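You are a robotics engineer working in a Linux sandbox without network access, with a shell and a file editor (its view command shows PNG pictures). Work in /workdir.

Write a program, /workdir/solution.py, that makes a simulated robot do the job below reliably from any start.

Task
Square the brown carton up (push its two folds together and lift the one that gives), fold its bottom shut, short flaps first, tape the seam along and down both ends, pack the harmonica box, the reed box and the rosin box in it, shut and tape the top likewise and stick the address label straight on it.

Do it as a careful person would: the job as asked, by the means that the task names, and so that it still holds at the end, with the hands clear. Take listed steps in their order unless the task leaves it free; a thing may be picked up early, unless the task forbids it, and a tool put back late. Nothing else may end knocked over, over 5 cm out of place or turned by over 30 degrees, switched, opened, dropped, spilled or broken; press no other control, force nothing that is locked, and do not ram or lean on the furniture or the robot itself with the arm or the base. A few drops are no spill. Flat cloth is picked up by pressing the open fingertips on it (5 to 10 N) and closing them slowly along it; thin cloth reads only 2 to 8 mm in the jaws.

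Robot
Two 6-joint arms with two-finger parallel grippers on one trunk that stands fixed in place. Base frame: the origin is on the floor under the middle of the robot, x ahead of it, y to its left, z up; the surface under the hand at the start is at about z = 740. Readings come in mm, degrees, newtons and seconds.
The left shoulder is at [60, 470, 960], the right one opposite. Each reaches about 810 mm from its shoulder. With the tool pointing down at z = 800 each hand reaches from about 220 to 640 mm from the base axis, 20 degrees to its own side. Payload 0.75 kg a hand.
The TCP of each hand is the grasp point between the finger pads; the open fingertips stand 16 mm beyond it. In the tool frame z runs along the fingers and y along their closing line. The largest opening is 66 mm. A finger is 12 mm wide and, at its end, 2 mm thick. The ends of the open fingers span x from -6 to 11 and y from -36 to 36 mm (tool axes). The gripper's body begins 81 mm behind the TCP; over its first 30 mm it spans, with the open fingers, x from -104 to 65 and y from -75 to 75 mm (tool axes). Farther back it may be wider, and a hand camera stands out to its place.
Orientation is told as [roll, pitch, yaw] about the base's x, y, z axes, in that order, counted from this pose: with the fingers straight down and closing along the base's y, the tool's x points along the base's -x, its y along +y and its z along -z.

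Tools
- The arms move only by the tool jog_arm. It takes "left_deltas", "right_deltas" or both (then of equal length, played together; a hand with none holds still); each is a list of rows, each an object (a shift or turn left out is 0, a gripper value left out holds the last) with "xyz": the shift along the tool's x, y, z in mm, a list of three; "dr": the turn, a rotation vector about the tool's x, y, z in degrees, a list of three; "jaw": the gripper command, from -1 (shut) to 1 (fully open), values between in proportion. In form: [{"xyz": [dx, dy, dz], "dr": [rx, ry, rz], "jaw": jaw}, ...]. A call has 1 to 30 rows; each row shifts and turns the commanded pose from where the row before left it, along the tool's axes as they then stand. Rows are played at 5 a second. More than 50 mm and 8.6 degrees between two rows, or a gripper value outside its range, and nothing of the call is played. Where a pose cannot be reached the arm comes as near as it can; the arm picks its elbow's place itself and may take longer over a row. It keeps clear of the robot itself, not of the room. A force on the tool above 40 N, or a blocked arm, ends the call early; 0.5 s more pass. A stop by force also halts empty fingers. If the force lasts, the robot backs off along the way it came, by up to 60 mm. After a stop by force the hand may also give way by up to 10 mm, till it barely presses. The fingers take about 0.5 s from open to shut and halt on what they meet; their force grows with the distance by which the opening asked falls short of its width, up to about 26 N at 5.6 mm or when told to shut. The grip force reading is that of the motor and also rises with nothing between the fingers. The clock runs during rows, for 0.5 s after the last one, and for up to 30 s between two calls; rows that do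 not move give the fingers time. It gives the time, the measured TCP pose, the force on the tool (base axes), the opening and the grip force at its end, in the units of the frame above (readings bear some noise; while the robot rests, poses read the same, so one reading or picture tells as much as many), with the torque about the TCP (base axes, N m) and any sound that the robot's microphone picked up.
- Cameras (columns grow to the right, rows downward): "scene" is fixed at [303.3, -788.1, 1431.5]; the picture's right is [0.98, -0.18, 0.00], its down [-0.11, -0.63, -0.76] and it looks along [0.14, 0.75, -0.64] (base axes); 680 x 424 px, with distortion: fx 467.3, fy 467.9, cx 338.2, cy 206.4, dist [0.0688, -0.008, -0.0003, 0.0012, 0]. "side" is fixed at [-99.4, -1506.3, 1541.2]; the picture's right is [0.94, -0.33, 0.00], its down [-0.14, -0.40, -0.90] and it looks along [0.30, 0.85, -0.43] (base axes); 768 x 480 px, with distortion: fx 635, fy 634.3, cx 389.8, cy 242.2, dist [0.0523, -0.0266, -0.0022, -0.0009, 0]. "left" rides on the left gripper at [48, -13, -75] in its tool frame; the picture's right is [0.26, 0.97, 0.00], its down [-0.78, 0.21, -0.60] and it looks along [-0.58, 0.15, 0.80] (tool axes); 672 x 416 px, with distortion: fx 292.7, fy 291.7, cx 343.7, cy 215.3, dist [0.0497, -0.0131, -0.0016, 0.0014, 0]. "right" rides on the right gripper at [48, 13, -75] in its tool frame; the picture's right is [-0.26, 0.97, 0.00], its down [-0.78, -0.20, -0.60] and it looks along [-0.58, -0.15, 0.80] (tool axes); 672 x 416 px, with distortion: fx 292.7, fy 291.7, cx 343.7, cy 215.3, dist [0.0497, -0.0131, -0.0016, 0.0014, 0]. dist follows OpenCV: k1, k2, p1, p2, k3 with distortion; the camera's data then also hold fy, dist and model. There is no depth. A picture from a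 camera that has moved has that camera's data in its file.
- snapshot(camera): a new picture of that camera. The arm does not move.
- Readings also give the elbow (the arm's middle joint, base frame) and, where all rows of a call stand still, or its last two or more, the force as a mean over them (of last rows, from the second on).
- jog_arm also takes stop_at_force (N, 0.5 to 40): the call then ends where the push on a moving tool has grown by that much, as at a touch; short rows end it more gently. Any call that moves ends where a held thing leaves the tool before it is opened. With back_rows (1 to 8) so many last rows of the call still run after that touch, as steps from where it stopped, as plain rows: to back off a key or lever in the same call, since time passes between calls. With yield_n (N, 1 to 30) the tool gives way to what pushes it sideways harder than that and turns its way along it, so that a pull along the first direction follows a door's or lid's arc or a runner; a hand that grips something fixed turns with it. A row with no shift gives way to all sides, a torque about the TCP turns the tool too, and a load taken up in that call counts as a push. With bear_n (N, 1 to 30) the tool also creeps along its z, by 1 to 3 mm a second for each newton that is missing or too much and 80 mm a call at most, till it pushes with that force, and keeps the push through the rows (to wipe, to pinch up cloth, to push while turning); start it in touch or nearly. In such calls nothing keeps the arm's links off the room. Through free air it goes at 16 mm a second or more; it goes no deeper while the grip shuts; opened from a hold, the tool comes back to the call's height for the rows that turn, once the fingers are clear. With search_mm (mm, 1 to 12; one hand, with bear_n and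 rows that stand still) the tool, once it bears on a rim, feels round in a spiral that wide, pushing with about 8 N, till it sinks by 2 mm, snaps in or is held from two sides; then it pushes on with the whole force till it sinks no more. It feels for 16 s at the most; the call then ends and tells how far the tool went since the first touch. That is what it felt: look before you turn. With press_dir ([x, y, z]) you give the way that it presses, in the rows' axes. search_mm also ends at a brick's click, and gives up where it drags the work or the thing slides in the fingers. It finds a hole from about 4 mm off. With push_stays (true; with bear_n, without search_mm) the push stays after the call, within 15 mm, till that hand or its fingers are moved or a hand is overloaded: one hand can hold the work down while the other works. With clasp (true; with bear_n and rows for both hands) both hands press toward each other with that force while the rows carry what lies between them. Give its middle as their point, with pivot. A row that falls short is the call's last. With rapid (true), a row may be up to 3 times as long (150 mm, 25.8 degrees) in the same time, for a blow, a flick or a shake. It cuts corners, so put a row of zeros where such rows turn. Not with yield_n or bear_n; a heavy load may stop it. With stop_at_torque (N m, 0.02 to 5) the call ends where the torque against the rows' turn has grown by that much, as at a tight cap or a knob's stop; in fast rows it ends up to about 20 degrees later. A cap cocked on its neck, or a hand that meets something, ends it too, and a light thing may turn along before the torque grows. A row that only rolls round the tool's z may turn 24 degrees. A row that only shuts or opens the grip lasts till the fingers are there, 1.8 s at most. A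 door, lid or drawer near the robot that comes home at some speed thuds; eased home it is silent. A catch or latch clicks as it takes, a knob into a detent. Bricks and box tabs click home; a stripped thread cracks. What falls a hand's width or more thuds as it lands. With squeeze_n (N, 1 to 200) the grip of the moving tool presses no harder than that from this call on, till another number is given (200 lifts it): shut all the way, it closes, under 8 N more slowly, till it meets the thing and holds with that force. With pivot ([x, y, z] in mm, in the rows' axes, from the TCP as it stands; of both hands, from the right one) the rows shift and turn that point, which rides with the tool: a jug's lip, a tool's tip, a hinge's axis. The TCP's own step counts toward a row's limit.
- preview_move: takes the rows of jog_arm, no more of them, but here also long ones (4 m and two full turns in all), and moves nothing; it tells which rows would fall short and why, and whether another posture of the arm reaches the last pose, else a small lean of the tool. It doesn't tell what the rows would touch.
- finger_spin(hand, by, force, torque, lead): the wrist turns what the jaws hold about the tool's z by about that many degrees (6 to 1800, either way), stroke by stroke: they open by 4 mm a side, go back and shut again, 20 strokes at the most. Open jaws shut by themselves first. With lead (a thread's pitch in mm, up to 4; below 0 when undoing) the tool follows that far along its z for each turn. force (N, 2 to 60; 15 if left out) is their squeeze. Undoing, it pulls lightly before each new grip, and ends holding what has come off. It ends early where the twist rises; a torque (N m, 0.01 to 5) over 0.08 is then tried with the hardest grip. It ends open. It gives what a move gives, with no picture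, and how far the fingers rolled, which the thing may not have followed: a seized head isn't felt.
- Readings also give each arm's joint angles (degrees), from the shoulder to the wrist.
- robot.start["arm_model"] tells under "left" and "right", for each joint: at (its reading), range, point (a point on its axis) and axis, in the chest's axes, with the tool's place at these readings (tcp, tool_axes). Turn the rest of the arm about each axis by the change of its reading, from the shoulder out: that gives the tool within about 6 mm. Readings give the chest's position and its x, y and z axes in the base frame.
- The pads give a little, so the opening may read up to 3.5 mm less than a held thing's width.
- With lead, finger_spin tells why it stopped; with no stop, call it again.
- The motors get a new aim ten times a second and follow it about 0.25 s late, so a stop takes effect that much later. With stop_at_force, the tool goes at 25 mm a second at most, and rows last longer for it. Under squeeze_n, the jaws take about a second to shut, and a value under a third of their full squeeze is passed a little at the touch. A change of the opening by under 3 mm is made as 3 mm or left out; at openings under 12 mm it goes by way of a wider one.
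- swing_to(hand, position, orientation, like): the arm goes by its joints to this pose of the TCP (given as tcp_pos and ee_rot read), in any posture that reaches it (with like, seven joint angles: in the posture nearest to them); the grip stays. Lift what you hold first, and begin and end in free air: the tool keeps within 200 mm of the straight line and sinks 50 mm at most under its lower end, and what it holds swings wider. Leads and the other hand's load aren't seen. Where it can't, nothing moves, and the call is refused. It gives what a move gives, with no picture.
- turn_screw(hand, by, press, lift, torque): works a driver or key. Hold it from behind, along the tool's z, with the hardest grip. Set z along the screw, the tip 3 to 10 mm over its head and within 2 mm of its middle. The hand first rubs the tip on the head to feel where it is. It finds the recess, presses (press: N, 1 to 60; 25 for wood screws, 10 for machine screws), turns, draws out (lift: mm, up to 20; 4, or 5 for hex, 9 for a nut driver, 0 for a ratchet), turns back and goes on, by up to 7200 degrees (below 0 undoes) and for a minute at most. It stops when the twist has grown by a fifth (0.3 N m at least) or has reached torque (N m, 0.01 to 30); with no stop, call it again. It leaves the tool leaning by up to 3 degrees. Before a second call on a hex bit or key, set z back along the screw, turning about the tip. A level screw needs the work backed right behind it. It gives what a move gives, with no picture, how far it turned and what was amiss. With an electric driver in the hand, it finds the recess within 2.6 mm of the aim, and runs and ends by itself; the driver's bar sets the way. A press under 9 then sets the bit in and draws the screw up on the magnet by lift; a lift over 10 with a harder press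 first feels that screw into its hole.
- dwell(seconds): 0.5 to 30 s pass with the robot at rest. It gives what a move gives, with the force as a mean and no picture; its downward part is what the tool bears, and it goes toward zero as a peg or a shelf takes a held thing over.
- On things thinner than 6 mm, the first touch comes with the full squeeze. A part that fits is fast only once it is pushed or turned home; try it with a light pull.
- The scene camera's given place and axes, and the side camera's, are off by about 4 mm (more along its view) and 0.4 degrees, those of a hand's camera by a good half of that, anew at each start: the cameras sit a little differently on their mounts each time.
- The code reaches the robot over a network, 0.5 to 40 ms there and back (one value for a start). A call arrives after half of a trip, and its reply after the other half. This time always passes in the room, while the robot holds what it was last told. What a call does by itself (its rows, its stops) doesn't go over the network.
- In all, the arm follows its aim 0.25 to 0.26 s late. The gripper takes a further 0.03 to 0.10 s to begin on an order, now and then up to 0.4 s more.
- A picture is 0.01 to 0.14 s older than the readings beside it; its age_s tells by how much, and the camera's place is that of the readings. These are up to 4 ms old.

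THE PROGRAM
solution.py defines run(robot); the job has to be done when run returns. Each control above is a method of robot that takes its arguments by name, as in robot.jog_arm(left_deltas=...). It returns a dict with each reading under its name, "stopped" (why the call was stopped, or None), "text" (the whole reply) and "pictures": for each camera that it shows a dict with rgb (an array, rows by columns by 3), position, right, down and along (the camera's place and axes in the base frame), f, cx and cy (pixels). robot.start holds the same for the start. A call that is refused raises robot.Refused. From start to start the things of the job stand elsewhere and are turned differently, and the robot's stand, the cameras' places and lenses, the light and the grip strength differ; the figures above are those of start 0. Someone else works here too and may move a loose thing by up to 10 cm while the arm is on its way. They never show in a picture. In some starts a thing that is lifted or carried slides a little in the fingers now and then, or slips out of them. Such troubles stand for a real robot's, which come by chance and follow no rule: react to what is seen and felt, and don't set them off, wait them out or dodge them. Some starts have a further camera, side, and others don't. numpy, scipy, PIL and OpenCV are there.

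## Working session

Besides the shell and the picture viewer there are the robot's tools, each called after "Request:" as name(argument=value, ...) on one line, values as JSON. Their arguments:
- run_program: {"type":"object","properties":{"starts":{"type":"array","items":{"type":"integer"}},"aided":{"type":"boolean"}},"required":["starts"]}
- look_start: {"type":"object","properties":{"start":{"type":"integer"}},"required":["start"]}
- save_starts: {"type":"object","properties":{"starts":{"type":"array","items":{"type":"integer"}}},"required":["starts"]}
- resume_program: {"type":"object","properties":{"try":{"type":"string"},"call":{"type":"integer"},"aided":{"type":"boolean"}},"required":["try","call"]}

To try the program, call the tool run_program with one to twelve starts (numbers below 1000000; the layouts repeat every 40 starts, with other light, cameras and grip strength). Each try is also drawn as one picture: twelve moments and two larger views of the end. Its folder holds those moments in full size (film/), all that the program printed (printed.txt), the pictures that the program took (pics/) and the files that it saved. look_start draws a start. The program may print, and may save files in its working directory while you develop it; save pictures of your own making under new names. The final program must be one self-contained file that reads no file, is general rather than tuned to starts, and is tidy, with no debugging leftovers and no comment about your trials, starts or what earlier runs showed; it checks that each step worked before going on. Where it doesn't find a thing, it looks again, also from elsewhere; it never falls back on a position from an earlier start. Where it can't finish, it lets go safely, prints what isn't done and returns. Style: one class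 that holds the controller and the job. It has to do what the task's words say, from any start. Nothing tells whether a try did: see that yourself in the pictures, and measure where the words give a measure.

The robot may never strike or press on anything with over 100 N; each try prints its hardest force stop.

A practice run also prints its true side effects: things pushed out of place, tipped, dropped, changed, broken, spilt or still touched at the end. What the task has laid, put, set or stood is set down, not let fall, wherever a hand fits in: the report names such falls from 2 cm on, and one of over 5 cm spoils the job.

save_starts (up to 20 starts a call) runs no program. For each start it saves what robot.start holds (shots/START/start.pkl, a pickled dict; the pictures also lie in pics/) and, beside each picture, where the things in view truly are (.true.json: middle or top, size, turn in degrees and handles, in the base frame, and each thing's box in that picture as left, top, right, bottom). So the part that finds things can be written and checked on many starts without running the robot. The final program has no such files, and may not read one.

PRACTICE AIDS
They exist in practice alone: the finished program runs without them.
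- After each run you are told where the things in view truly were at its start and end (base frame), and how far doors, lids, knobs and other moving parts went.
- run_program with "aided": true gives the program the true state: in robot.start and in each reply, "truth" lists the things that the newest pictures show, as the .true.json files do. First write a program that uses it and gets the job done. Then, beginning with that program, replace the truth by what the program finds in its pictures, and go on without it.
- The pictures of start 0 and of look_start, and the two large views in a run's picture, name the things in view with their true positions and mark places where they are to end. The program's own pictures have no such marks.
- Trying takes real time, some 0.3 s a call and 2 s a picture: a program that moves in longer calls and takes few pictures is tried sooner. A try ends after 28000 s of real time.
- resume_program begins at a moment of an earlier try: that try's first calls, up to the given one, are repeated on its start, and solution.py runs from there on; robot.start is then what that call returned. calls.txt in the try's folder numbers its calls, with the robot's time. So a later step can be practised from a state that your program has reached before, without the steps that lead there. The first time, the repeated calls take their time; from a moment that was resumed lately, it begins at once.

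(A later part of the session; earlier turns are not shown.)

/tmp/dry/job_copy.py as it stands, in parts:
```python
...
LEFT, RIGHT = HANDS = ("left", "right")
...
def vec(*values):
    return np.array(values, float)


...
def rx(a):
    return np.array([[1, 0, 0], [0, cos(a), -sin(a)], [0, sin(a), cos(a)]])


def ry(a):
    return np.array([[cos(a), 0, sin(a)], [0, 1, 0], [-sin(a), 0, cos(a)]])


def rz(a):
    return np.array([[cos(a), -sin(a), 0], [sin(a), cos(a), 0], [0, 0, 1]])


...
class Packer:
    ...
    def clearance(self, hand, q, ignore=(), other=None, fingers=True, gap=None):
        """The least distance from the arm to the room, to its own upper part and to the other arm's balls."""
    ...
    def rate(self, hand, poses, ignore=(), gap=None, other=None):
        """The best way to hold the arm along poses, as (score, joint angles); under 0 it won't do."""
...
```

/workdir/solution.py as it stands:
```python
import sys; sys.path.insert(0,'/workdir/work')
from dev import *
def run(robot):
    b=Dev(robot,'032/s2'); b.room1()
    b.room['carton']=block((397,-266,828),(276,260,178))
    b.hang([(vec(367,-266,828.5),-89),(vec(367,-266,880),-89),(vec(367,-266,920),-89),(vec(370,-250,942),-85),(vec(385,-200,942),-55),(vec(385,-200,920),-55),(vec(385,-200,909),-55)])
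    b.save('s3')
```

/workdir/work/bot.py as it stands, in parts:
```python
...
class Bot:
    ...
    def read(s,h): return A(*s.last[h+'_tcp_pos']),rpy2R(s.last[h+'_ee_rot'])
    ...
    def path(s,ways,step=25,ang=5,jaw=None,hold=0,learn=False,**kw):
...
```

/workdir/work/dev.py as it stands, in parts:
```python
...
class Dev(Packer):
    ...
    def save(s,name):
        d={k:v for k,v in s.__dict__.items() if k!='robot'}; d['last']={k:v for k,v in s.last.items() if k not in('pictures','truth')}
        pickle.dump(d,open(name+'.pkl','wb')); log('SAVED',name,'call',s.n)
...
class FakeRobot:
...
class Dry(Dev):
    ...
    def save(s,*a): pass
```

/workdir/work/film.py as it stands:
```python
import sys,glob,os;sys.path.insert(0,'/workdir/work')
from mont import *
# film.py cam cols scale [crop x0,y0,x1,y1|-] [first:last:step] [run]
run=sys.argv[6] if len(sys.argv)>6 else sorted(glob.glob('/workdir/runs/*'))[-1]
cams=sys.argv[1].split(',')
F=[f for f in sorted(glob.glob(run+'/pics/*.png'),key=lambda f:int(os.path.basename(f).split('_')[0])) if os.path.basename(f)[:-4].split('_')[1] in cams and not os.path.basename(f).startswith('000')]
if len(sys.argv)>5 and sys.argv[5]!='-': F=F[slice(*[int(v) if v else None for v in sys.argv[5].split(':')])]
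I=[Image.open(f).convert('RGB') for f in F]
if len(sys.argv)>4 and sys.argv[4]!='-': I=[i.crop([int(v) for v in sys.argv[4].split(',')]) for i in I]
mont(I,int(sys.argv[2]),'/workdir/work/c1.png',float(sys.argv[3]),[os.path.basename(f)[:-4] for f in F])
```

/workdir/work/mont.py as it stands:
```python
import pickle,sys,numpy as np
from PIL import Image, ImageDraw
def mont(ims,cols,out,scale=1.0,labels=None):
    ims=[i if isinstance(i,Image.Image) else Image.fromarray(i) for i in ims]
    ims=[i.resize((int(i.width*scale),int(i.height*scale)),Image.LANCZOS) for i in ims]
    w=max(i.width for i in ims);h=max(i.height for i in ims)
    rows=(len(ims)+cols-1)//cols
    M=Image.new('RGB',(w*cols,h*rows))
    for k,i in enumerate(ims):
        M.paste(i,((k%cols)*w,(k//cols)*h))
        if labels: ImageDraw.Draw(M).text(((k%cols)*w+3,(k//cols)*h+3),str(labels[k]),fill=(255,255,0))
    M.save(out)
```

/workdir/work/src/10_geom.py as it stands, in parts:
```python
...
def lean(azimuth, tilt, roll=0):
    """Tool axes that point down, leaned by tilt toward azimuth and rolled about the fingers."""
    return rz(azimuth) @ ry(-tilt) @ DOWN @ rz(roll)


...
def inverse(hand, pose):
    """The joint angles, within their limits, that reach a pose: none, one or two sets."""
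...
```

View /workdir/start0/pics/000_scene.png

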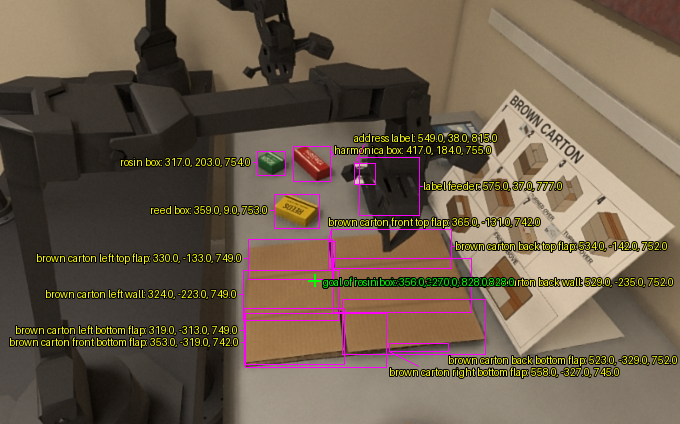

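```bash
cd /workdir; cat runs/036_start1/log.txt; cat runs/035_start1/log.txt; ls runs/036_start1; python3 work/film.py scene 3 1 160,40,680,400 - runs/036_start1; python3 -c "
import json
d=json.load(open('shots/1/pics/000_scene.true.json')) if False else None
"; ls shots/1 shots/1/pics 2>/dev/null
```

```text
   left chooses (-15, 70, 0) score 17
   right chooses (0, 55, 0) score 22
clasp #63 t=161 L p[ 363 -128  830] e[13.6  8.4 -5.4] F[-5 14  4] g0.0 R p[ 369 -405  833] e[  2.2 -10.1  -1.2] F[  4 -10  -3] g0.0
     carton [397.0, -272.0, 742.0] -89.0 0 fbf=0 lw=93 rw=93
carried #66 t=163 L p[ 361 -128  873] e[ 12.2   8.  -12.4] F[ 7 -2 -6] g0.0 R p[ 371 -404  886] e[ 3.1 -9.   0.4] F[-1 -6 -4] g0.0
     carton [396.0, -273.0, 742.0] -89.0 0 fbf=0 lw=92 rw=92
carried #69 t=165 L p[ 358 -129  913] e[  9.2   6.1 -11.9] F[ 0  4 -4] g0.0 R p[ 369 -401  926] e[ 1.5 -6.6  0. ] F[ 2 -4 -4] g0.0
     carton [396.0, -274.0, 742.0] -89.0 0 fbf=0 lw=92 rw=92
carried #72 t=167 L p[ 346 -119  940] e[ 0.  -0.8 -6.6] F[ 6 -8 -4] g0.0 R p[ 379 -377  949] e[-0.1  0.8  1. ] F[-1 -1 -4] g0.0
     carton [396.0, -273.0, 742.0] -89.0 0 fbf=0 ftf=0 lw=93 rw=93
carried #75 t=171 L p[317 -83 941] e[ 0.5 -0.7 -6.2] F[ 4 -7 -3] g0.0 R p[ 456 -297  949] e[-0.4  0.2  1.3] F[-7  0  0] g0.0
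     carton [396.0, -273.0, 742.0] -89.0 0 fbf=0 ftf=0 lw=93 rw=93
carried #78 t=173 L p[316 -83 925] e[-0.2 -0.8 -0.8] F[1 0 3] g0.0 R p[ 455 -297  928] e[-0.7  0.8  3.3] F[0 1 4] g0.0
     carton [396.0, -273.0, 742.0] -89.0 0 fbf=0 ftf=0 lw=103 rw=103
carried #81 t=174 L p[317 -83 914] e[ 0.  -0.8 -1.7] F[0 0 3] g0.0 R p[ 456 -297  917] e[-0.1  1.   3.5] F[ 1 -1  4] g0.0
     carton [396.0, -273.0, 742.0] -89.0 0 ftf=0 lw=115 rw=115
free #84 t=177 L p[292 -58 905] e[-0.1  0.1 -4.9] F[ 5 -6 -4] g0.0 R p[ 481 -338  917] e[-0.6  1.3  2.6] F[-8  2  1] g0.0
     carton [396.0, -273.0, 742.0] -89.0 0 bbf=0 ftf=0 lw=110 rw=110
SAVED s3 call 84
   left chooses (15, 30, 0) score 16
   right chooses (28, 0, 0) score 14
clasp #64 t=166 L p[ 406 -129  835] e[13.9  8.8  1.4] F[-7 19  7] g65.9 R p[ 401 -407  837] e[  2.  -12.7  -0.6] F[  4 -12  -2] g65.5
     carton [410.0, -277.0, 742.0] -91.0 0 fbf=0 lw=95 rw=95
carried #68 t=174 L p[392 -62 883] e[13.6 10.   1.1] F[-7 13  4] g65.9 R p[ 392 -339  887] e[  6.  -11.6   8.2] F[-2 -8  9] g64.3
     carton [409.0, -235.0, 765.0] -92.0 11 fbf=0 ftf=0 lw=117 rw=117
free #71 t=176 L p[376 -25 878] e[-1.6 -0.3 -3.7] F[ 7 -6 -5] g65.9 R p[ 388 -375  880] e[ 0.7 -0.6  0.8] F[-5  2  3] g65.5
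     carton [403.0, -229.0, 742.0] -89.0 0 fbf=0 lw=94 rw=94
SAVED s3 call 71
__pycache__
calls.txt
film
film.png
job_copy.py
log.txt
pics
printed.txt
s3.pkl
solution.py
shots/1:
pics
start.pkl

shots/1/pics:
000_left.json
000_left.png
000_left.true.json
000_right.json
000_right.png
000_right.true.json
000_scene.json
000_scene.png
000_scene.true.json
000_side.json
000_side.png
000_side.true.json
```

View /workdir/work/c1.png

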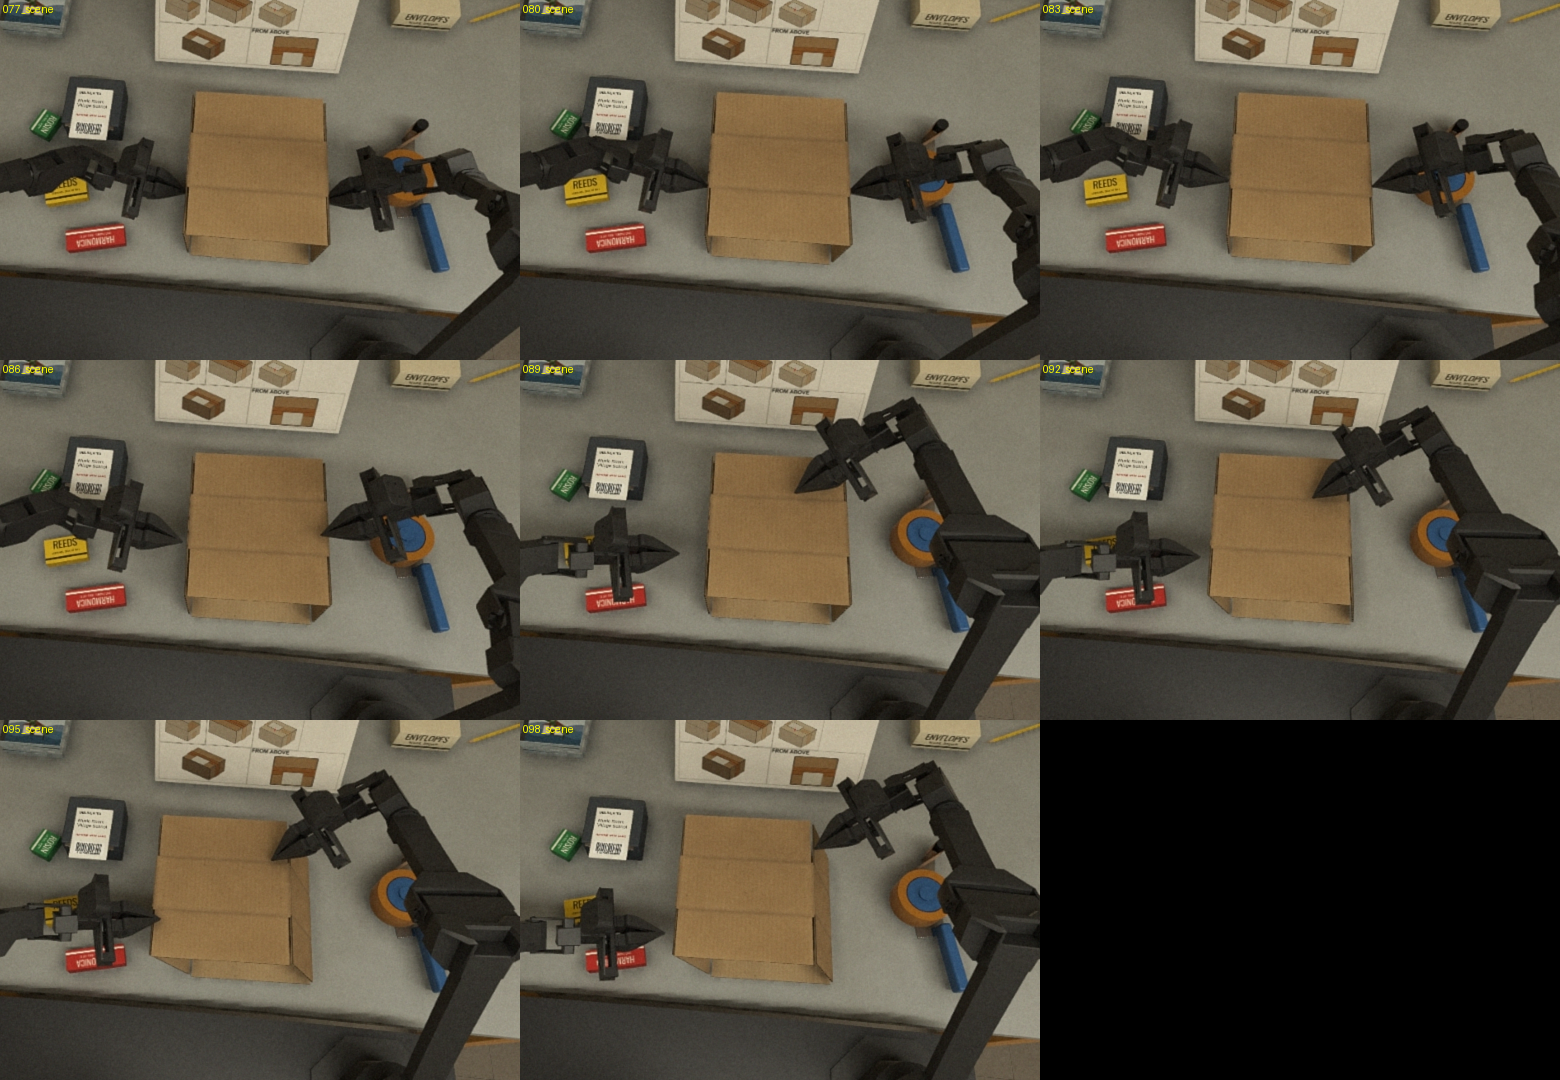

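```bash
cd /workdir; cat shots/1/pics/000_scene.true.json | python3 -c "
import json,sys
for t in json.load(sys.stdin): print(t)
" | cut -c1-600
```

```text
time_s
things
```

```bash
cd /workdir
cat work/gunx.py; cat work/tr.py; cat work/base.py | head -60; cat runs/020_*/solution.py; python3 -c "
import json
for t in json.load(open('shots/1/pics/000_scene.true.json'))['things']: print(str(t)[:420])
"
```

```text
from bot import *
ROLLER=A(141.5,-49.5,0)
def gunpose(roller,az,th):
    """az: direction of X_t (opposite to travel)"""
    Rg=rz(az)@ry(th)@rx(90); return A(*roller)-Rg@ROLLER,Rg
def toolfor(b,roller,az,th):
    c,Rg=gunpose(roller,az,th); ct,Rt=b.mem['gun']; R=Rg@Rt.T; return c-R@ct,R
def gun(b,tag,cams=('side','scene')):
    b.truth={}
    for c in cams: b.snap(c)
    b.say(tag,['right']); t=b.truth.get('blue tape gun',{}); p,R=b.pose('right')
    if t: log('    ',t['centre'],t['yaw'],t['tilt'],'in tool: c',R.T@(A(*t['centre'])-p),'h',R.T@(A(*t['handles'][0])-p), 'M',b.last['right_moment'],'gf',b.last['right_grasp_force'])
    c=b.truth.get('brown carton',{}); log('     carton',c.get('centre'),c.get('yaw'),c.get('tilt'),' '.join('%s=%d'%(''.join(w[0] for w in k.split()),t['now']) for k,t in sorted(b.truth.items()) if 'now' in t and t['now']))
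    for k,t in b.truth.items():
        if 'tape' in k and 'gun' not in k: log('     ',t)
import json,glob
def truth(i):
    T={}
    for c in ['scene','side','left','right']:
        try: d=json.load(open(f'/workdir/shots/{i}/pics/000_{c}.true.json'))
        except: continue
        for t in d['things']: T.setdefault(t['name'],t)
    return T
import math, time, pickle
import numpy as np, cv2
from scipy.spatial.transform import Rotation as Rot
from scipy.optimize import least_squares
TABLE=740.0
A=lambda *v: np.array(v,float)
def unit(v): v=np.asarray(v,float); return v/np.linalg.norm(v)
def rx(a):
    c,s=math.cos(math.radians(a)),math.sin(math.radians(a)); return np.array([[1,0,0],[0,c,-s],[0,s,c]])
def ry(a):
    c,s=math.cos(math.radians(a)),math.sin(math.radians(a)); return np.array([[c,0,s],[0,1,0],[-s,0,c]])
def rz(a):
    c,s=math.cos(math.radians(a)),math.sin(math.radians(a)); return np.array([[c,-s,0],[s,c,0],[0,0,1]])
def rv(v): return cv2.Rodrigues(np.radians(np.asarray(v,float)))[0]
def vr(R): return np.degrees(Rot.from_matrix(R).as_rotvec())
DOWN=np.diag([-1.,1,-1])
def rpy2R(r): return rz(r[2])@ry(r[1])@rx(r[0])@DOWN
def R2rpy(R): return Rot.from_matrix(R@DOWN.T).as_euler('xyz',degrees=True)
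def frame(z,y=None,x=None):
    z=unit(z)
    if y is not None:
        y=unit(np.asarray(y,float)-z*(z@y)); return np.column_stack([np.cross(y,z),y,z])
    x=unit(np.asarray(x,float)-z*(z@x)); return np.column_stack([x,np.cross(z,x),z])
SG={'left':-1,'right':1}
SH={'left':A(60,470,960),'right':A(60,-470,960)}
L1,L2,L3,OFF=305.9,300.,199.8,11.31
F2T=np.array([[0,0,1.],[0,1,0],[-1,0,0]])
LIM=np.array([[-175,175],[-104,70],[2,178],[-175,175],[-105,126],[-175,175.]])
def q6(q): return np.array([q[0],q[1],q[3],q[4],q[5],q[6]],float)
def fk(h,q,full=False):
    s=SG[h]; R0=rz(s*q[0]); e=SH[h]+R0@ry(q[1]+OFF)@A(0,0,L1)
    R1=R0@ry(q[1]+q[2]-90); w=e+R1[:,0]*L2
    R2=R1@rx(s*q[3])@ry(q[4]); R3=R2@rx(s*q[5]); p=w+R3[:,0]*L3
    if full: return p,R3@F2T,e,w,[A(0,0,s),R0[:,1],R0[:,1],s*R1[:,0],R2[:,1],s*R2[:,0]],[SH[h],SH[h],e,w,w,w]
    return p,R3@F2T
def ik(h,p,R,near=None):
    s=SG[h]; w=p-R[:,2]*L3-SH[h]; d=np.linalg.norm(w)
    if d>L1+L2-1 or d<120: return []
    az=math.degrees(math.atan2(w[1],w[0])); r=math.hypot(w[0],w[1])
    a=math.degrees(math.atan2(r,w[2]))-math.degrees(math.acos((L1*L1+d*d-L2*L2)/(2*L1*d)))
    er,ez=L1*math.sin(math.radians(a)),L1*math.cos(math.radians(a))
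    f=math.degrees(math.atan2(ez-w[2],r-er)); q2=a-OFF; q3=f+90-q2
    M=(rz(az)@ry(f)).T@R@F2T.T
    b=math.degrees(math.acos(np.clip(M[0,0],-1,1)))
    r1=math.degrees(math.atan2(M[1,0],-M[2,0])); r2=math.degrees(math.atan2(M[0,1],M[0,2]))
    wrap=lambda x:(x+180)%360-180
    out=[A(s*az,q2,q3,s*r1,b,s*r2),A(s*az,q2,q3,s*wrap(r1+180),-b,s*wrap(r2+180))]
    out=[q for q in out if np.all(q>=LIM[:,0]) and np.all(q<=LIM[:,1])]
    if near is not None: out.sort(key=lambda q:np.abs(q-near).max())
    return out
class Cam:
    def __init__(s,d):
        s.rgb=d.get('rgb'); s.p=A(*d['position']); R=np.column_stack([d['right'],d['down'],d['along']]); u,_,v=np.linalg.svd(R); s.R=u@v
        s.K=np.array([[d['f'],0,d['cx']],[0,d.get('fy',d['f']),d['cy']],[0,0,1.]]); s.D=np.array(d.get('dist',[0]*5),float)
    def proj(s,P,p=None,R=None):
        c=(np.atleast_2d(P)-(s.p if p is None else p))@(s.R if R is None else R); z=np.maximum(c[:,2],1e-3); x,y=c[:,0]/z,c[:,1]/z
        r2=np.minimum(x*x+y*y,3.0); k1,k2,p1,p2,k3=s.D; g=1+k1*r2+k2*r2*r2
        return np.column_stack([s.K[0,0]*(x*g+2*p1*x*y+p2*(r2+2*x*x))+s.K[0,2],s.K[1,1]*(y*g+p1*(r2+2*y*y)+2*p2*x*y)+s.K[1,2]])
    def rays(s,uv):
        n=cv2.undistortPointsIter(np.asarray(uv,float).reshape(-1,1,2),s.K,s.D,None,None,(3,20,1e-6)).reshape(-1,2)
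import sys; sys.path.insert(0,'/workdir/work')
from gunx import *
def run(robot):
    b=Bot(robot,CAL[1],'/workdir/runs/019_start1/g3.pkl'); C=('side','scene')
    b.by('left',(0,130,30))
    def mv(x,y,z,th=45,step=5):
        r=b.go('right',*toolfor(b,(x,y,z),-90,th),step=step); gun(b,'%d %d %d %d'%(x,y,z,th),C); log([l for l in r['text'].split('\n') if 'sound' in l or 'hear' in l])
    mv(390,-340,752); mv(390,-340,748); mv(390,-290,750); mv(390,-240,750); mv(390,-235,800)
    mv(310,-330,790,step=20); mv(310,-330,754); mv(310,-250,754); mv(310,-245,800)
    b.save('g4')
{'name': 'brown carton', 'centre': [390.0, -165.0, 742.0], 'size': [240.0, 101.0, 4.0], 'yaw': -90.0, 'tilt': 0, 'foot_top_z': [740.0, 743.0]}
{'name': 'harmonica box', 'centre': [274.0, 33.0, 755.0], 'size': [115.0, 40.0, 30.0], 'yaw': 102.0, 'tilt': 0, 'foot_top_z': [740.0, 770.0], 'box': [225, 263, 287, 294]}
{'name': 'brown carton inside', 'top': [345.0, -165.0, 828.0], 'size': [228.0, 158.0], 'yaw': -90.0}
{'name': 'reed box', 'centre': [369.0, 109.0, 753.0], 'size': [85.0, 52.0, 26.0], 'yaw': -75.0, 'tilt': 0, 'foot_top_z': [740.0, 766.0], 'box': [204, 214, 250, 248]}
{'name': 'rosin box', 'centre': [513.0, 178.0, 754.0], 'size': [55.0, 45.0, 28.0], 'yaw': 156.0, 'tilt': 0, 'foot_top_z': [740.0, 768.0], 'box': [189, 149, 222, 174]}
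{'name': 'address label', 'centre': [520.0, 70.0, 815.0], 'size': [76.0, 114.0, 0.0], 'yaw': -90.0, 'tilt': 0, 'foot_top_z': [814.0, 816.0], 'box': [229, 127, 273, 180]}
{'name': 'brown carton back wall', 'centre': [390.0, -335.0, 752.0], 'moves': 'turns', 'axis': [-1.0, 0.0, 0.0], 'pivot': [390.0, -455.0, 750.0], 'now': 178.0, 'shut_open': [90.0, 0.0], 'box': [381, 211, 503, 268]}
{'name': 'brown carton back top flap', 'centre': [484.0, -335.0, 752.0], 'handles': [[519.0, -335.0, 752.0]], 'moves': 'turns', 'axis': [0.0, 1.0, 0.0], 'pivot': [441.0, -335.0, 752.0], 'now': 0.0, 'shut_open': [90.0, 0.0], 'box': [386, 173, 499, 220]}
{'name': 'brown carton front top flap', 'centre': [484.0, -165.0, 742.0], 'handles': [[519.0, -165.0, 742.0]], 'moves': 'turns', 'axis': [0.0, -1.0, 0.0], 'pivot': [441.0, -165.0, 742.0], 'now': 0.0, 'shut_open': [90.0, 0.0], 'box': [310, 169, 387, 211]}
{'name': 'brown carton left wall', 'centre': [390.0, -130.0, 749.0], 'moves': 'turns', 'axis': [-1.0, 0.0, 0.0], 'pivot': [390.0, -215.0, 750.0], 'now': 2.0, 'shut_open': [90.0, 0.0], 'box': [299, 207, 384, 257]}
{'name': 'brown carton left top flap', 'centre': [480.0, -130.0, 749.0], 'handles': [[515.0, -130.0, 749.0]], 'moves': 'turns', 'axis': [0.0, 1.0, -0.03], 'pivot': [437.0, -130.0, 749.0], 'now': 0.0, 'shut_open': [90.0, 0.0], 'box': [306, 171, 385, 212]}
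{'name': 'brown carton back bottom flap', 'centre': [296.0, -335.0, 752.0], 'handles': [[261.0, -374.0, 752.0]], 'moves': 'turns', 'axis': [0.0, -1.0, 0.0], 'pivot': [339.0, -335.0, 752.0], 'now': 0.0, 'shut_open': [90.0, 0.0], 'box': [381, 257, 502, 311]}
{'name': 'brown carton front bottom flap', 'centre': [296.0, -165.0, 742.0], 'handles': [[261.0, -126.0, 742.0]], 'moves': 'turns', 'axis': [0.0, 1.0, 0.0], 'pivot': [339.0, -165.0, 742.0], 'now': 0.0, 'shut_open': [90.0, 0.0], 'box': [296, 258, 413, 304]}
{'name': 'brown carton left bottom flap', 'centre': [300.0, -130.0, 749.0], 'handles': [[265.0, -157.0, 750.0]], 'moves': 'turns', 'axis': [0.0, -1.0, 0.03], 'pivot': [343.0, -130.0, 749.0], 'now': 0.0, 'shut_open': [90.0, 0.0], 'box': [296, 250, 380, 298]}
{'name': 'label feeder', 'centre': [546.0, 70.0, 777.0], 'size': [120.0, 118.0, 75.0], 'yaw': -90.0, 'tilt': 0, 'foot_top_z': [740.0, 815.0], 'box': [221, 116, 288, 181]}
{'name': 'blue tape gun', 'centre': [414.0, -586.0, 769.0], 'size': [307.0, 125.0, 58.0], 'yaw': 10.0, 'tilt': 0, 'foot_top_z': [740.0, 798.0], 'handles': [[325.0, -619.0, 769.0]], 'box': [548, 159, 604, 294]}
```

```bash
cd /workdir; ls runs; ls runs/019_*/pics runs/020_*/pics | head -80
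```

```text
003_start1
004_start1
005_start1
006_start1
007_start1
008_start1
009_start1
010_start1
011_start1
012_start1
013_start1
014_start1
015_start1
016_start1
017_start1
018_start1
019_start1
020_start1
021_start1
022_start1
023_start0
023_start14
023_start2
023_start32
024_start1
024_start14
025_start1
026_start1
027_start1
028_start1
029_start1
030_start1
031_start1
032_start1
033_start1
034_start1
035_start1
036_start1
runs/019_start1/pics:
024_right.json
024_right.png
026_left.json
026_left.png
030_side.json
030_side.png
031_scene.json
031_scene.png
032_left.json
032_left.png
035_side.json
035_side.png
036_scene.json
036_scene.png
037_left.json
037_left.png
039_side.json
039_side.png
040_scene.json
040_scene.png
041_left.json
041_left.png
043_side.json
043_side.png
044_scene.json
044_scene.png
045_left.json
045_left.png
047_side.json
047_side.png
048_scene.json
048_scene.png
049_left.json
049_left.png
051_side.json
051_side.png
052_scene.json
052_scene.png
053_left.json
053_left.png
055_side.json
055_side.png
056_scene.json
056_scene.png
057_left.json
057_left.png
059_side.json
059_side.png
060_scene.json
060_scene.png
061_left.json
061_left.png
063_side.json
063_side.png
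064_scene.json
064_scene.png
065_left.json
065_left.png

runs/020_start1/pics:
069_left.json
069_left.png
072_side.json
072_side.png
073_scene.json
073_scene.png
075_side.json
075_side.png
076_scene.json
076_scene.png
078_side.json
078_side.png
079_scene.json
079_scene.png
081_side.json
081_side.png
082_scene.json
082_scene.png
084_side.json
```

```bash
cd /workdir; python3 -c "
from PIL import Image
import glob
a=Image.open('runs/019_start1/pics/032_left.png').convert('RGB'); b=Image.open('runs/019_start1/pics/045_left.png').convert('RGB')
c=Image.open('runs/019_start1/pics/044_scene.png').convert('RGB'); d=Image.open('runs/019_start1/pics/043_side.png').convert('RGB').resize((680,425))
m=Image.new('RGB',(1360,850)); m.paste(a,(0,0)); m.paste(b,(680,0)); m.paste(c,(0,425)); m.paste(d,(680,425)); m.save('work/c1.png')"; grep -l leaflet -r runs/*/solution.py | head; ls runs/00[3-9]*/pics | head -60
```

```text
runs/003_start1/pics:
000_left.json
000_left.png
000_right.json
000_right.png
000_scene.json
000_scene.png
000_side.json
000_side.png

runs/004_start1/pics:
000_left.json
000_left.png
000_right.json
000_right.png
000_scene.json
000_scene.png
000_side.json
000_side.png
026_right.json
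026_right.png

runs/005_start1/pics:
000_left.json
000_left.png
000_right.json
000_right.png
000_scene.json
000_scene.png
000_side.json
000_side.png
004_right.json
004_right.png
008_right.json
008_right.png
011_right.json
011_right.png
015_right.json
015_right.png
018_right.json
018_right.png
022_right.json
022_right.png
025_right.json
025_right.png
029_right.json
029_right.png
032_right.json
032_right.png
036_right.json
036_right.png
039_right.json
039_right.png
043_right.json
043_right.png
046_right.json
046_right.png
050_right.json
050_right.png
054_right.json
```

View /workdir/work/c1.png

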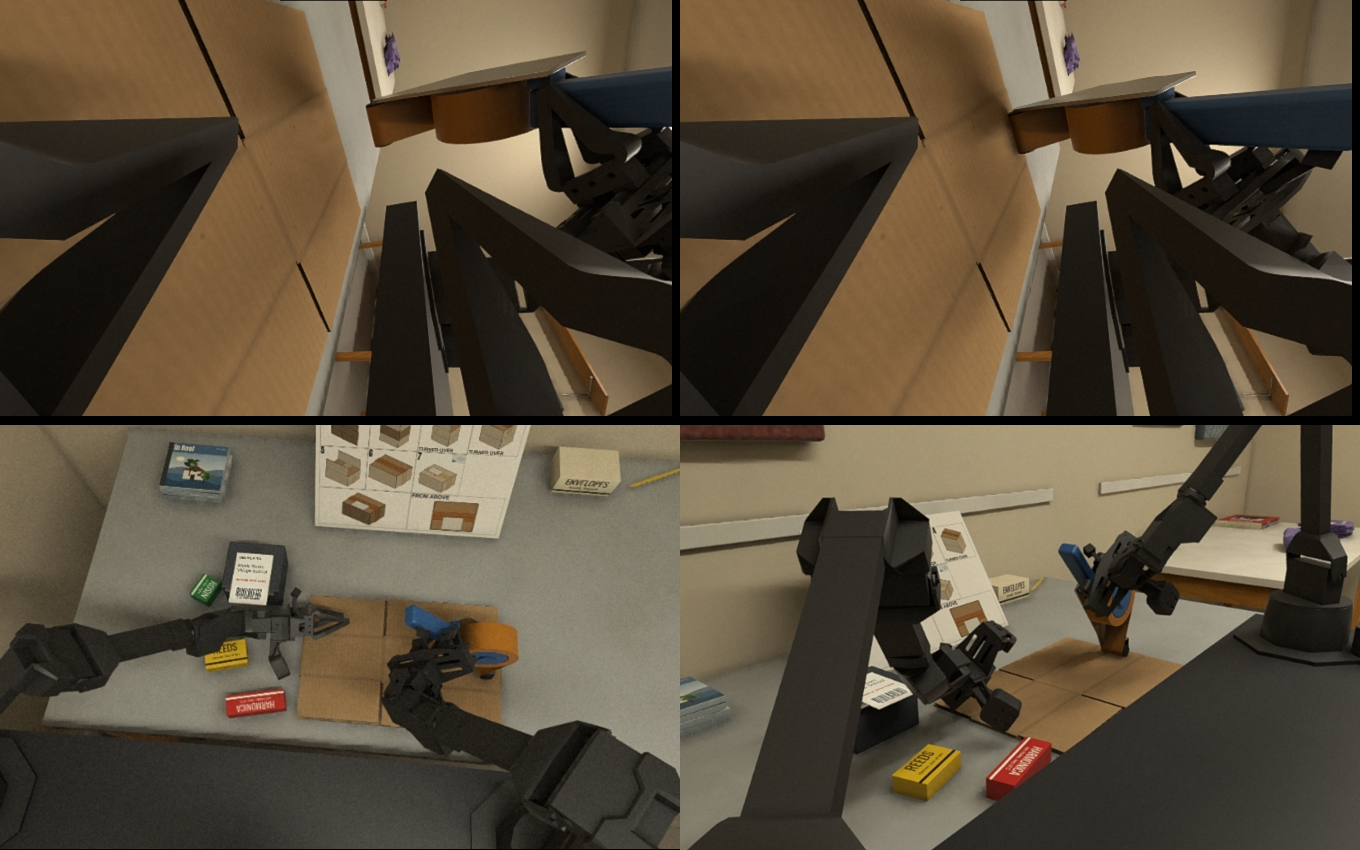

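```bash
mkdir -p /tmp/dry; cd /tmp/dry; cat > tp.py <<'E'
import sys; sys.path.insert(0,'/workdir/work')
from dev import *
b=Dry(FakeRobot()); b.quiet=True
ROLLER=vec(141.5,-49.5,0)
def tool(roller,az,th,tilt=33):
    Rg=rz(az)@ry(th)@rx(90); c=roller-Rg@ROLLER
    return c+Rg@vec(-38,-16.5,-3),Rg@lean(0,tilt)
def way(P,yaw,top):
    at=lambda x,z: vec(*P,top)+rz(yaw)@vec(x,0,z)
    return [tool(at(*p),yaw,th) for p,th in [((160,-50),88),((135,-50),88),((135,0),85),((123,12),75),((0,12),70),((-123,12),45),((-135,0),35),((-135,-50),35),((-135,-50),60),((-170,-40),60)]]
for yaw in (-90,-70,-55,-40,-25,-10,5):
    print('yaw',yaw)
    for x in (450,410,370,330):
        print(x,' '.join('%4d/%-4d'%tuple(max(-99,b.rate(RIGHT,way((x,y),yaw,t))[0]) for t in (927,841)) for y in range(-50,-400,-50)))
E
python3 tp.py
```

```text
yaw -90
450  -99/-99   -99/-99   -99/-99   -99/-99   -99/-99   -99/-99   -99/-99 
410  -99/-99   -99/-99   -99/-99   -99/-99   -99/-99   -99/-99   -99/-99 
370  -99/-99   -99/-99   -99/-99   -99/-99   -99/5     -99/-99   -99/-99 
330  -99/-99   -99/-99   -99/-99   -99/-99    -2/-2    -99/-99   -99/-99 
yaw -70
450  -99/-99   -99/-99   -99/-99   -99/-99   -99/-99   -99/-99   -99/-99 
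410  -99/-99   -99/-99   -99/-99   -99/-99   -99/-99   -99/-99   -99/-99 
370  -99/-99   -99/-99   -99/-99   -99/-6    -99/-99   -99/-99   -99/-99 
330  -99/-99   -99/-99   -99/-99   -99/-99   -99/-99   -99/-99   -99/-99 
yaw -55
450  -99/-99   -99/-99   -99/-99   -99/-99   -99/-99   -99/-99   -99/-99 
410  -99/-99   -99/-99   -99/-99   -99/-99   -99/-99   -99/-99   -99/-99 
370  -99/-99   -99/-99   -99/-99   -99/-99   -99/-99   -99/-99   -99/-99 
330  -99/-99   -99/-7    -99/-99   -99/-99   -99/-99   -99/-99   -99/-99 
yaw -40
450  -99/-99   -99/-99   -99/-99   -99/-99   -99/-99   -99/-99   -99/-4  
410  -99/-99   -99/-99   -99/-99   -99/-99   -99/-99   -99/-99   -99/-99 
370  -99/-99   -99/-99   -99/-99   -99/-99   -99/-99   -99/-99   -99/-99 
330  -99/-99   -99/-99   -99/-99   -99/-99   -99/-99   -99/-99   -99/-99 
yaw -25
450  -99/-99   -99/-99   -99/-10   -99/-4    -99/-99   -99/-2    -99/-99 
410  -99/-99   -99/-99   -99/-99   -99/-9    -99/-4    -99/-8    -99/-99 
370  -99/-99   -99/-99   -99/-99   -99/-99   -99/-99   -99/-99   -99/-99 
330  -99/-99   -99/-99   -99/-99   -99/-99   -99/-99   -99/-99   -99/-99 
yaw -10
450  -99/-99   -99/-99   -99/-99   -99/-99   -99/-99   -99/-99   -99/-99 
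410  -99/-7    -99/-99   -99/-99   -99/-99   -99/-99   -99/-99   -99/-99 
370  -99/-8    -99/-4    -99/-99   -99/-7    -99/-2    -99/-99   -99/-99 
330  -99/-99   -99/-10   -99/-5    -99/-5    -99/-99   -99/-99   -99/-99 
yaw 5
450  -99/-99   -99/-99   -99/-99   -99/-99   -99/-99   -99/-99   -99/-99 
410  -99/-99   -99/-99   -99/-99   -99/-99   -99/-99   -99/-99   -99/-99 
370  -99/-99   -99/-99   -99/-99   -99/-99   -99/-99   -99/-99   -99/-99 
330  -99/-99   -99/-99   -99/-99   -99/-99   -99/-99   -99/-99   -99/-99 
```

```bash
cd /tmp/dry; cat > tp2.py <<'E'
exec(open('tp.py').read().split('for yaw in')[0])
for P,yaw,top in (((390,-200),-35,927),((390,-200),-35,841),((400,-250),-60,927)):
    print(P,yaw,top)
    for p in way(P,yaw,top):
        w=p[0]-HAND*p[1][:,2]-SHOULDER[RIGHT]
        print(p[0].round(),w.round(),round(np.linalg.norm(w)),[(q.round(),round(b.clearance(RIGHT,q))) for q in inverse(RIGHT,p)])
E
python3 tp2.py
```

```text
(390, -200) -35 927
[ 545. -305. 1058.] [385.  30. 206.] 438 [(array([ 4.,  7., 99., 60., 47., 96.]), 80), (array([   4.,    7.,   99., -120.,  -47.,  -84.]), 80)]
[ 524. -290. 1058.] [365.  45. 206.] 422 [(array([  7.,   4., 103.,  60.,  45.,  96.]), 80), (array([   7.,    4.,  103., -120.,  -45.,  -84.]), 80)]
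[ 516. -285. 1109.] [353.  53. 257.] 440 [(array([  9.,  -0.,  98.,  52.,  47., 106.]), 80), (array([   9.,   -0.,   98., -128.,  -47.,  -74.]), 80)]
[ 481. -260. 1121.] [301.  89. 266.] 412 [(array([ 16.,  -8., 106.,  44.,  36., 108.]), 80), (array([  16.,   -8.,  106., -136.,  -36.,  -72.]), 80)]
[ 367. -180. 1119.] [180. 174. 261.] 362 [(array([ 44., -20., 118.,  -3.,  23., 160.]), 80)]
[ 206.  -68. 1089.] [-13. 309. 206.] 372 [(array([  92.,   -6.,  116.,  -75.,   58., -131.]), 80), (array([ 92.,  -6., 116., 105., -58.,  49.]), 80)]
[ 176.  -47. 1057.] [-53. 337. 159.] 377 [(array([  99.,    3.,  114.,  -81.,   66., -127.]), 80), (array([ 99.,   3., 114.,  99., -66.,  53.]), 80)]
[ 176.  -47. 1007.] [-53. 337. 109.] 358 [(array([  99.,    8.,  119.,  -85.,   65., -117.]), 80), (array([ 99.,   8., 119.,  95., -65.,  63.]), 80)]
[ 231.  -85. 1049.] [ 30. 279. 183.] 335 [(array([  84.,  -10.,  124.,  -74.,   42., -119.]), 80), (array([ 84., -10., 124., 106., -42.,  61.]), 80)]
[ 202.  -65. 1059.] [  2. 299. 193.] 356 [(array([  90.,   -7.,  119.,  -71.,   48., -120.]), 80), (array([ 90.,  -7., 119., 109., -48.,  60.]), 80)]
(390, -200) -35 841
[ 545. -305.  972.] [385.  30. 120.] 405 [(array([  4.,  14., 107.,  74.,  41.,  76.]), 80), (array([   4.,   14.,  107., -106.,  -41., -104.]), 80)]
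[ 524. -290.  972.] [365.  45. 120.] 387 [(array([  7.,  11., 112.,  77.,  39.,  75.]), 80), (array([   7.,   11.,  112., -103.,  -39., -105.]), 80)]
[ 516. -285. 1023.] [353.  53. 171.] 395 [(array([  9.,   4., 110.,  67.,  39.,  85.]), 80), (array([   9.,    4.,  110., -113.,  -39.,  -95.]), 80)]
[ 481. -260. 1035.] [301.  89. 180.] 362 [(array([ 16.,  -4., 118.,  67.,  27.,  81.]), 80), (array([  16.,   -4.,  118., -113.,  -27.,  -99.]), 80)]
[ 367. -180. 1033.] [180. 174. 175.] 306 [(array([ 44., -15., 131., -14.,   5., 172.]), 80), (array([ 44., -15., 131., 166.,  -5.,  -8.]), 80)]
[ 206.  -68. 1003.] [-13. 309. 120.] 332 [(array([  92.,    2.,  125.,  -86.,   55., -111.]), 80), (array([ 92.,   2., 125.,  94., -55.,  69.]), 80)]
[176. -47. 971.] [-53. 337.  73.] 349 [(array([  99.,   13.,  121.,  -88.,   65., -109.]), 80), (array([ 99.,  13., 121.,  92., -65.,  71.]), 80)]
[176. -47. 921.] [-53. 337.  23.] 342 [(array([ 99.,  20., 123., -93.,  65., -99.]), 39), (array([ 99.,  20., 123.,  87., -65.,  81.]), 39)]
[231. -85. 963.] [ 30. 279.  97.] 297 [(array([ 84.,  -0., 133., -95.,  40., -91.]), 78), (array([ 84.,  -0., 133.,  85., -40.,  89.]), 78)]
[202. -65. 973.] [  2. 299. 107.] 318 [(array([ 90.,   1., 128., -88.,  45., -95.]), 80), (array([ 90.,   1., 128.,  92., -45.,  85.]), 80)]
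(400, -250) -60 927
[ 496. -410. 1058.] [289. -21. 206.] 356 [(array([ -4., -10., 119.,  58.,  32., 104.]), 80), (array([  -4.,  -10.,  119., -122.,  -32.,  -76.]), 80)]
[ 483. -389. 1058.] [276.   1. 206.] 345 [(array([  0., -13., 122.,  56.,  29., 109.]), 80), (array([   0.,  -13.,  122., -124.,  -29.,  -71.]), 80)]
[ 479. -380. 1109.] [269.  14. 257.] 372 [(array([  3., -16., 116.,  39.,  32., 126.]), 80), (array([   3.,  -16.,  116., -141.,  -32.,  -54.]), 80)]
[ 457. -342. 1121.] [238.  68. 266.] 363 [(array([ 16., -21., 118.,   9.,  25., 152.]), 80), (array([  16.,  -21.,  118., -171.,  -25.,  -28.]), 80)]
[ 387. -222. 1119.] [164. 196. 261.] 365 [(array([  50.,  -19.,  117.,  -49.,   38., -143.]), 80), (array([ 50., -19., 117., 131., -38.,  37.]), 80)]
[ 289.  -52. 1089.] [ 46. 401. 206.] 453 [(array([  83.,   10.,   95.,  -70.,   74., -130.]), 80), (array([ 83.,  10.,  95., 110., -74.,  50.]), 80)]
[ 271.  -21. 1057.] [ 21. 443. 159.] 471 [(array([  87.,   20.,   89.,  -74.,   80., -132.]), 80), (array([ 87.,  20.,  89., 106., -80.,  48.]), 80)]
[ 271.  -21. 1007.] [ 21. 443. 109.] 457 [(array([  87.,   24.,   94.,  -76.,   78., -124.]), 80), (array([ 87.,  24.,  94., 104., -78.,  56.]), 80)]
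[ 305.  -79. 1049.] [ 72. 355. 183.] 406 [(array([  78.,    5.,  107.,  -69.,   60., -114.]), 80), (array([ 78.,   5., 107., 111., -60.,  66.]), 80)]
[ 287.  -48. 1059.] [ 55. 385. 193.] 434 [(array([  82.,    9.,  100.,  -67.,   64., -117.]), 80), (array([ 82.,   9., 100., 113., -64.,  63.]), 80)]
```

```bash
cd /tmp/dry; sed -i 's/Rg@lean(0,tilt)/Rg@lean(0,tilt,180)/' tp.py; python3 tp.py; python3 -c "
import pickle
s=pickle.load(open('/workdir/shots/1/start.pkl','rb')); 
for j in s['arm_model']['right']['joints'] if 'joints' in s['arm_model']['right'] else [s['arm_model']['right']]: print(j)"
```

```text
yaw -90
450  -99/-99   -99/-99   -99/-99   -99/-99   -99/-99     8/-99    10/-99 
410  -99/-99   -99/-99   -99/-99   -99/-99   -99/-99    11/-99    12/-99 
370  -99/-99   -99/-99   -99/-99   -99/-99   -99/6      15/-99    17/-99 
330  -99/-99   -99/-99   -99/-99   -99/-99    -2/11     21/-99   -99/-99 
yaw -70
450  -99/-99   -99/-99   -99/-99     8/-99    12/-99    17/-99    17/-99 
410  -99/-99   -99/-99   -99/-99     8/-99    12/-99    18/-99    18/-99 
370  -99/-99   -99/-99   -99/-99     9/-6     13/-99    21/-99    21/-99 
330  -99/-99   -99/-99   -99/-99    11/-99    15/-99    25/-99    26/-99 
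yaw -55
450  -99/-99    12/-99    15/-99    16/-99    16/-99    16/-99    16/-99 
410  -99/-99    10/-99    13/-99    17/-99    16/-99    17/-99    18/-99 
370  -99/-99     8/-99    11/-99    17/-99    18/-99    19/-99    22/-99 
330  -99/-99     7/-7     10/-99    17/-99    21/-99    23/-99    25/-99 
yaw -40
450   21/5      18/-2     16/-99    15/-99    13/-99    12/-99   -99/-4  
410   19/0      17/-99    16/-99    16/-99    16/-99    15/-99   -99/-99 
370   16/-99    17/-99    16/-99    16/-99    17/-99    20/-99   -99/-99 
330   13/-99    17/-99    17/-99    18/-99    19/-99    23/-99   -99/-99 
yaw -25
450   15/-99    12/-99    11/-10   -99/-4    -99/-99   -99/-2    -99/-99 
410   16/-99    13/-99    11/-99   -99/-9    -99/-4    -99/-8    -99/-99 
370   16/-99    15/-99    14/-99    13/-99   -99/-99   -99/-99   -99/-99 
330   16/-99    15/-99    15/-99    18/-99    19/-99   -99/-99   -99/-99 
yaw -10
450  -99/-99   -99/-99   -99/-99   -99/-99   -99/-99   -99/-99   -99/-99 
410    6/-7    -99/-99   -99/-99   -99/-99   -99/-99   -99/-99   -99/-99 
370   10/-8    -99/-4    -99/-99   -99/-7    -99/-2    -99/-99   -99/-99 
330   11/-99   -99/-10   -99/-5    -99/-5    -99/-99   -99/-99   -99/-99 
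yaw 5
450  -99/-99   -99/-99   -99/-99   -99/-99   -99/-99   -99/-99   -99/-99 
410  -99/-99   -99/-99   -99/-99   -99/-99   -99/-99   -99/-99   -99/-99 
370  -99/-99   -99/-99   -99/-99   -99/-99   -99/-99   -99/-99   -99/-99 
330  -99/-99   -99/-99   -99/-99   -99/-99   -99/-99   -99/-99   -99/-99 
{'at': [29.79, 15.22, 0.0, 83.17, -0.01, 82.86, 29.5], 'range': [[-175.0, 175.0], [-104.0, 70.0], [0.0, 0.0], [2.0, 178.0], [-175.0, 175.0], [-105.0, 126.0], [-175.0, 175.0]], 'point': [[60.0, -470.0, -48.0], [60.0, -470.0, 0.0], [60.0, -470.0, 0.0], [178.2, -402.3, 273.8], [349.9, -304.0, 244.7], [435.8, -254.9, 230.1], [433.8, -256.0, 125.4]], 'axis': [[0.0, 0.0, 1.0], [-0.4968, 0.8678, 0.0], [0.0, 0.0, 0.0], [-0.4968, 0.8678, 0.0], [0.8586, 0.4915, -0.1459], [-0.4969, 0.8678, -0.0002], [-0.0188, -0.011, -0.9998]], 'slides': [False, False, False, False, False, False, False], 'tcp': [432.1, -257.1, 30.4], 'tool_axes': [[-0.9998, -0.0043, 0.018], [-0.0045, 0.9999, -0.0109], [-0.018, -0.011, -0.9998]]}
```

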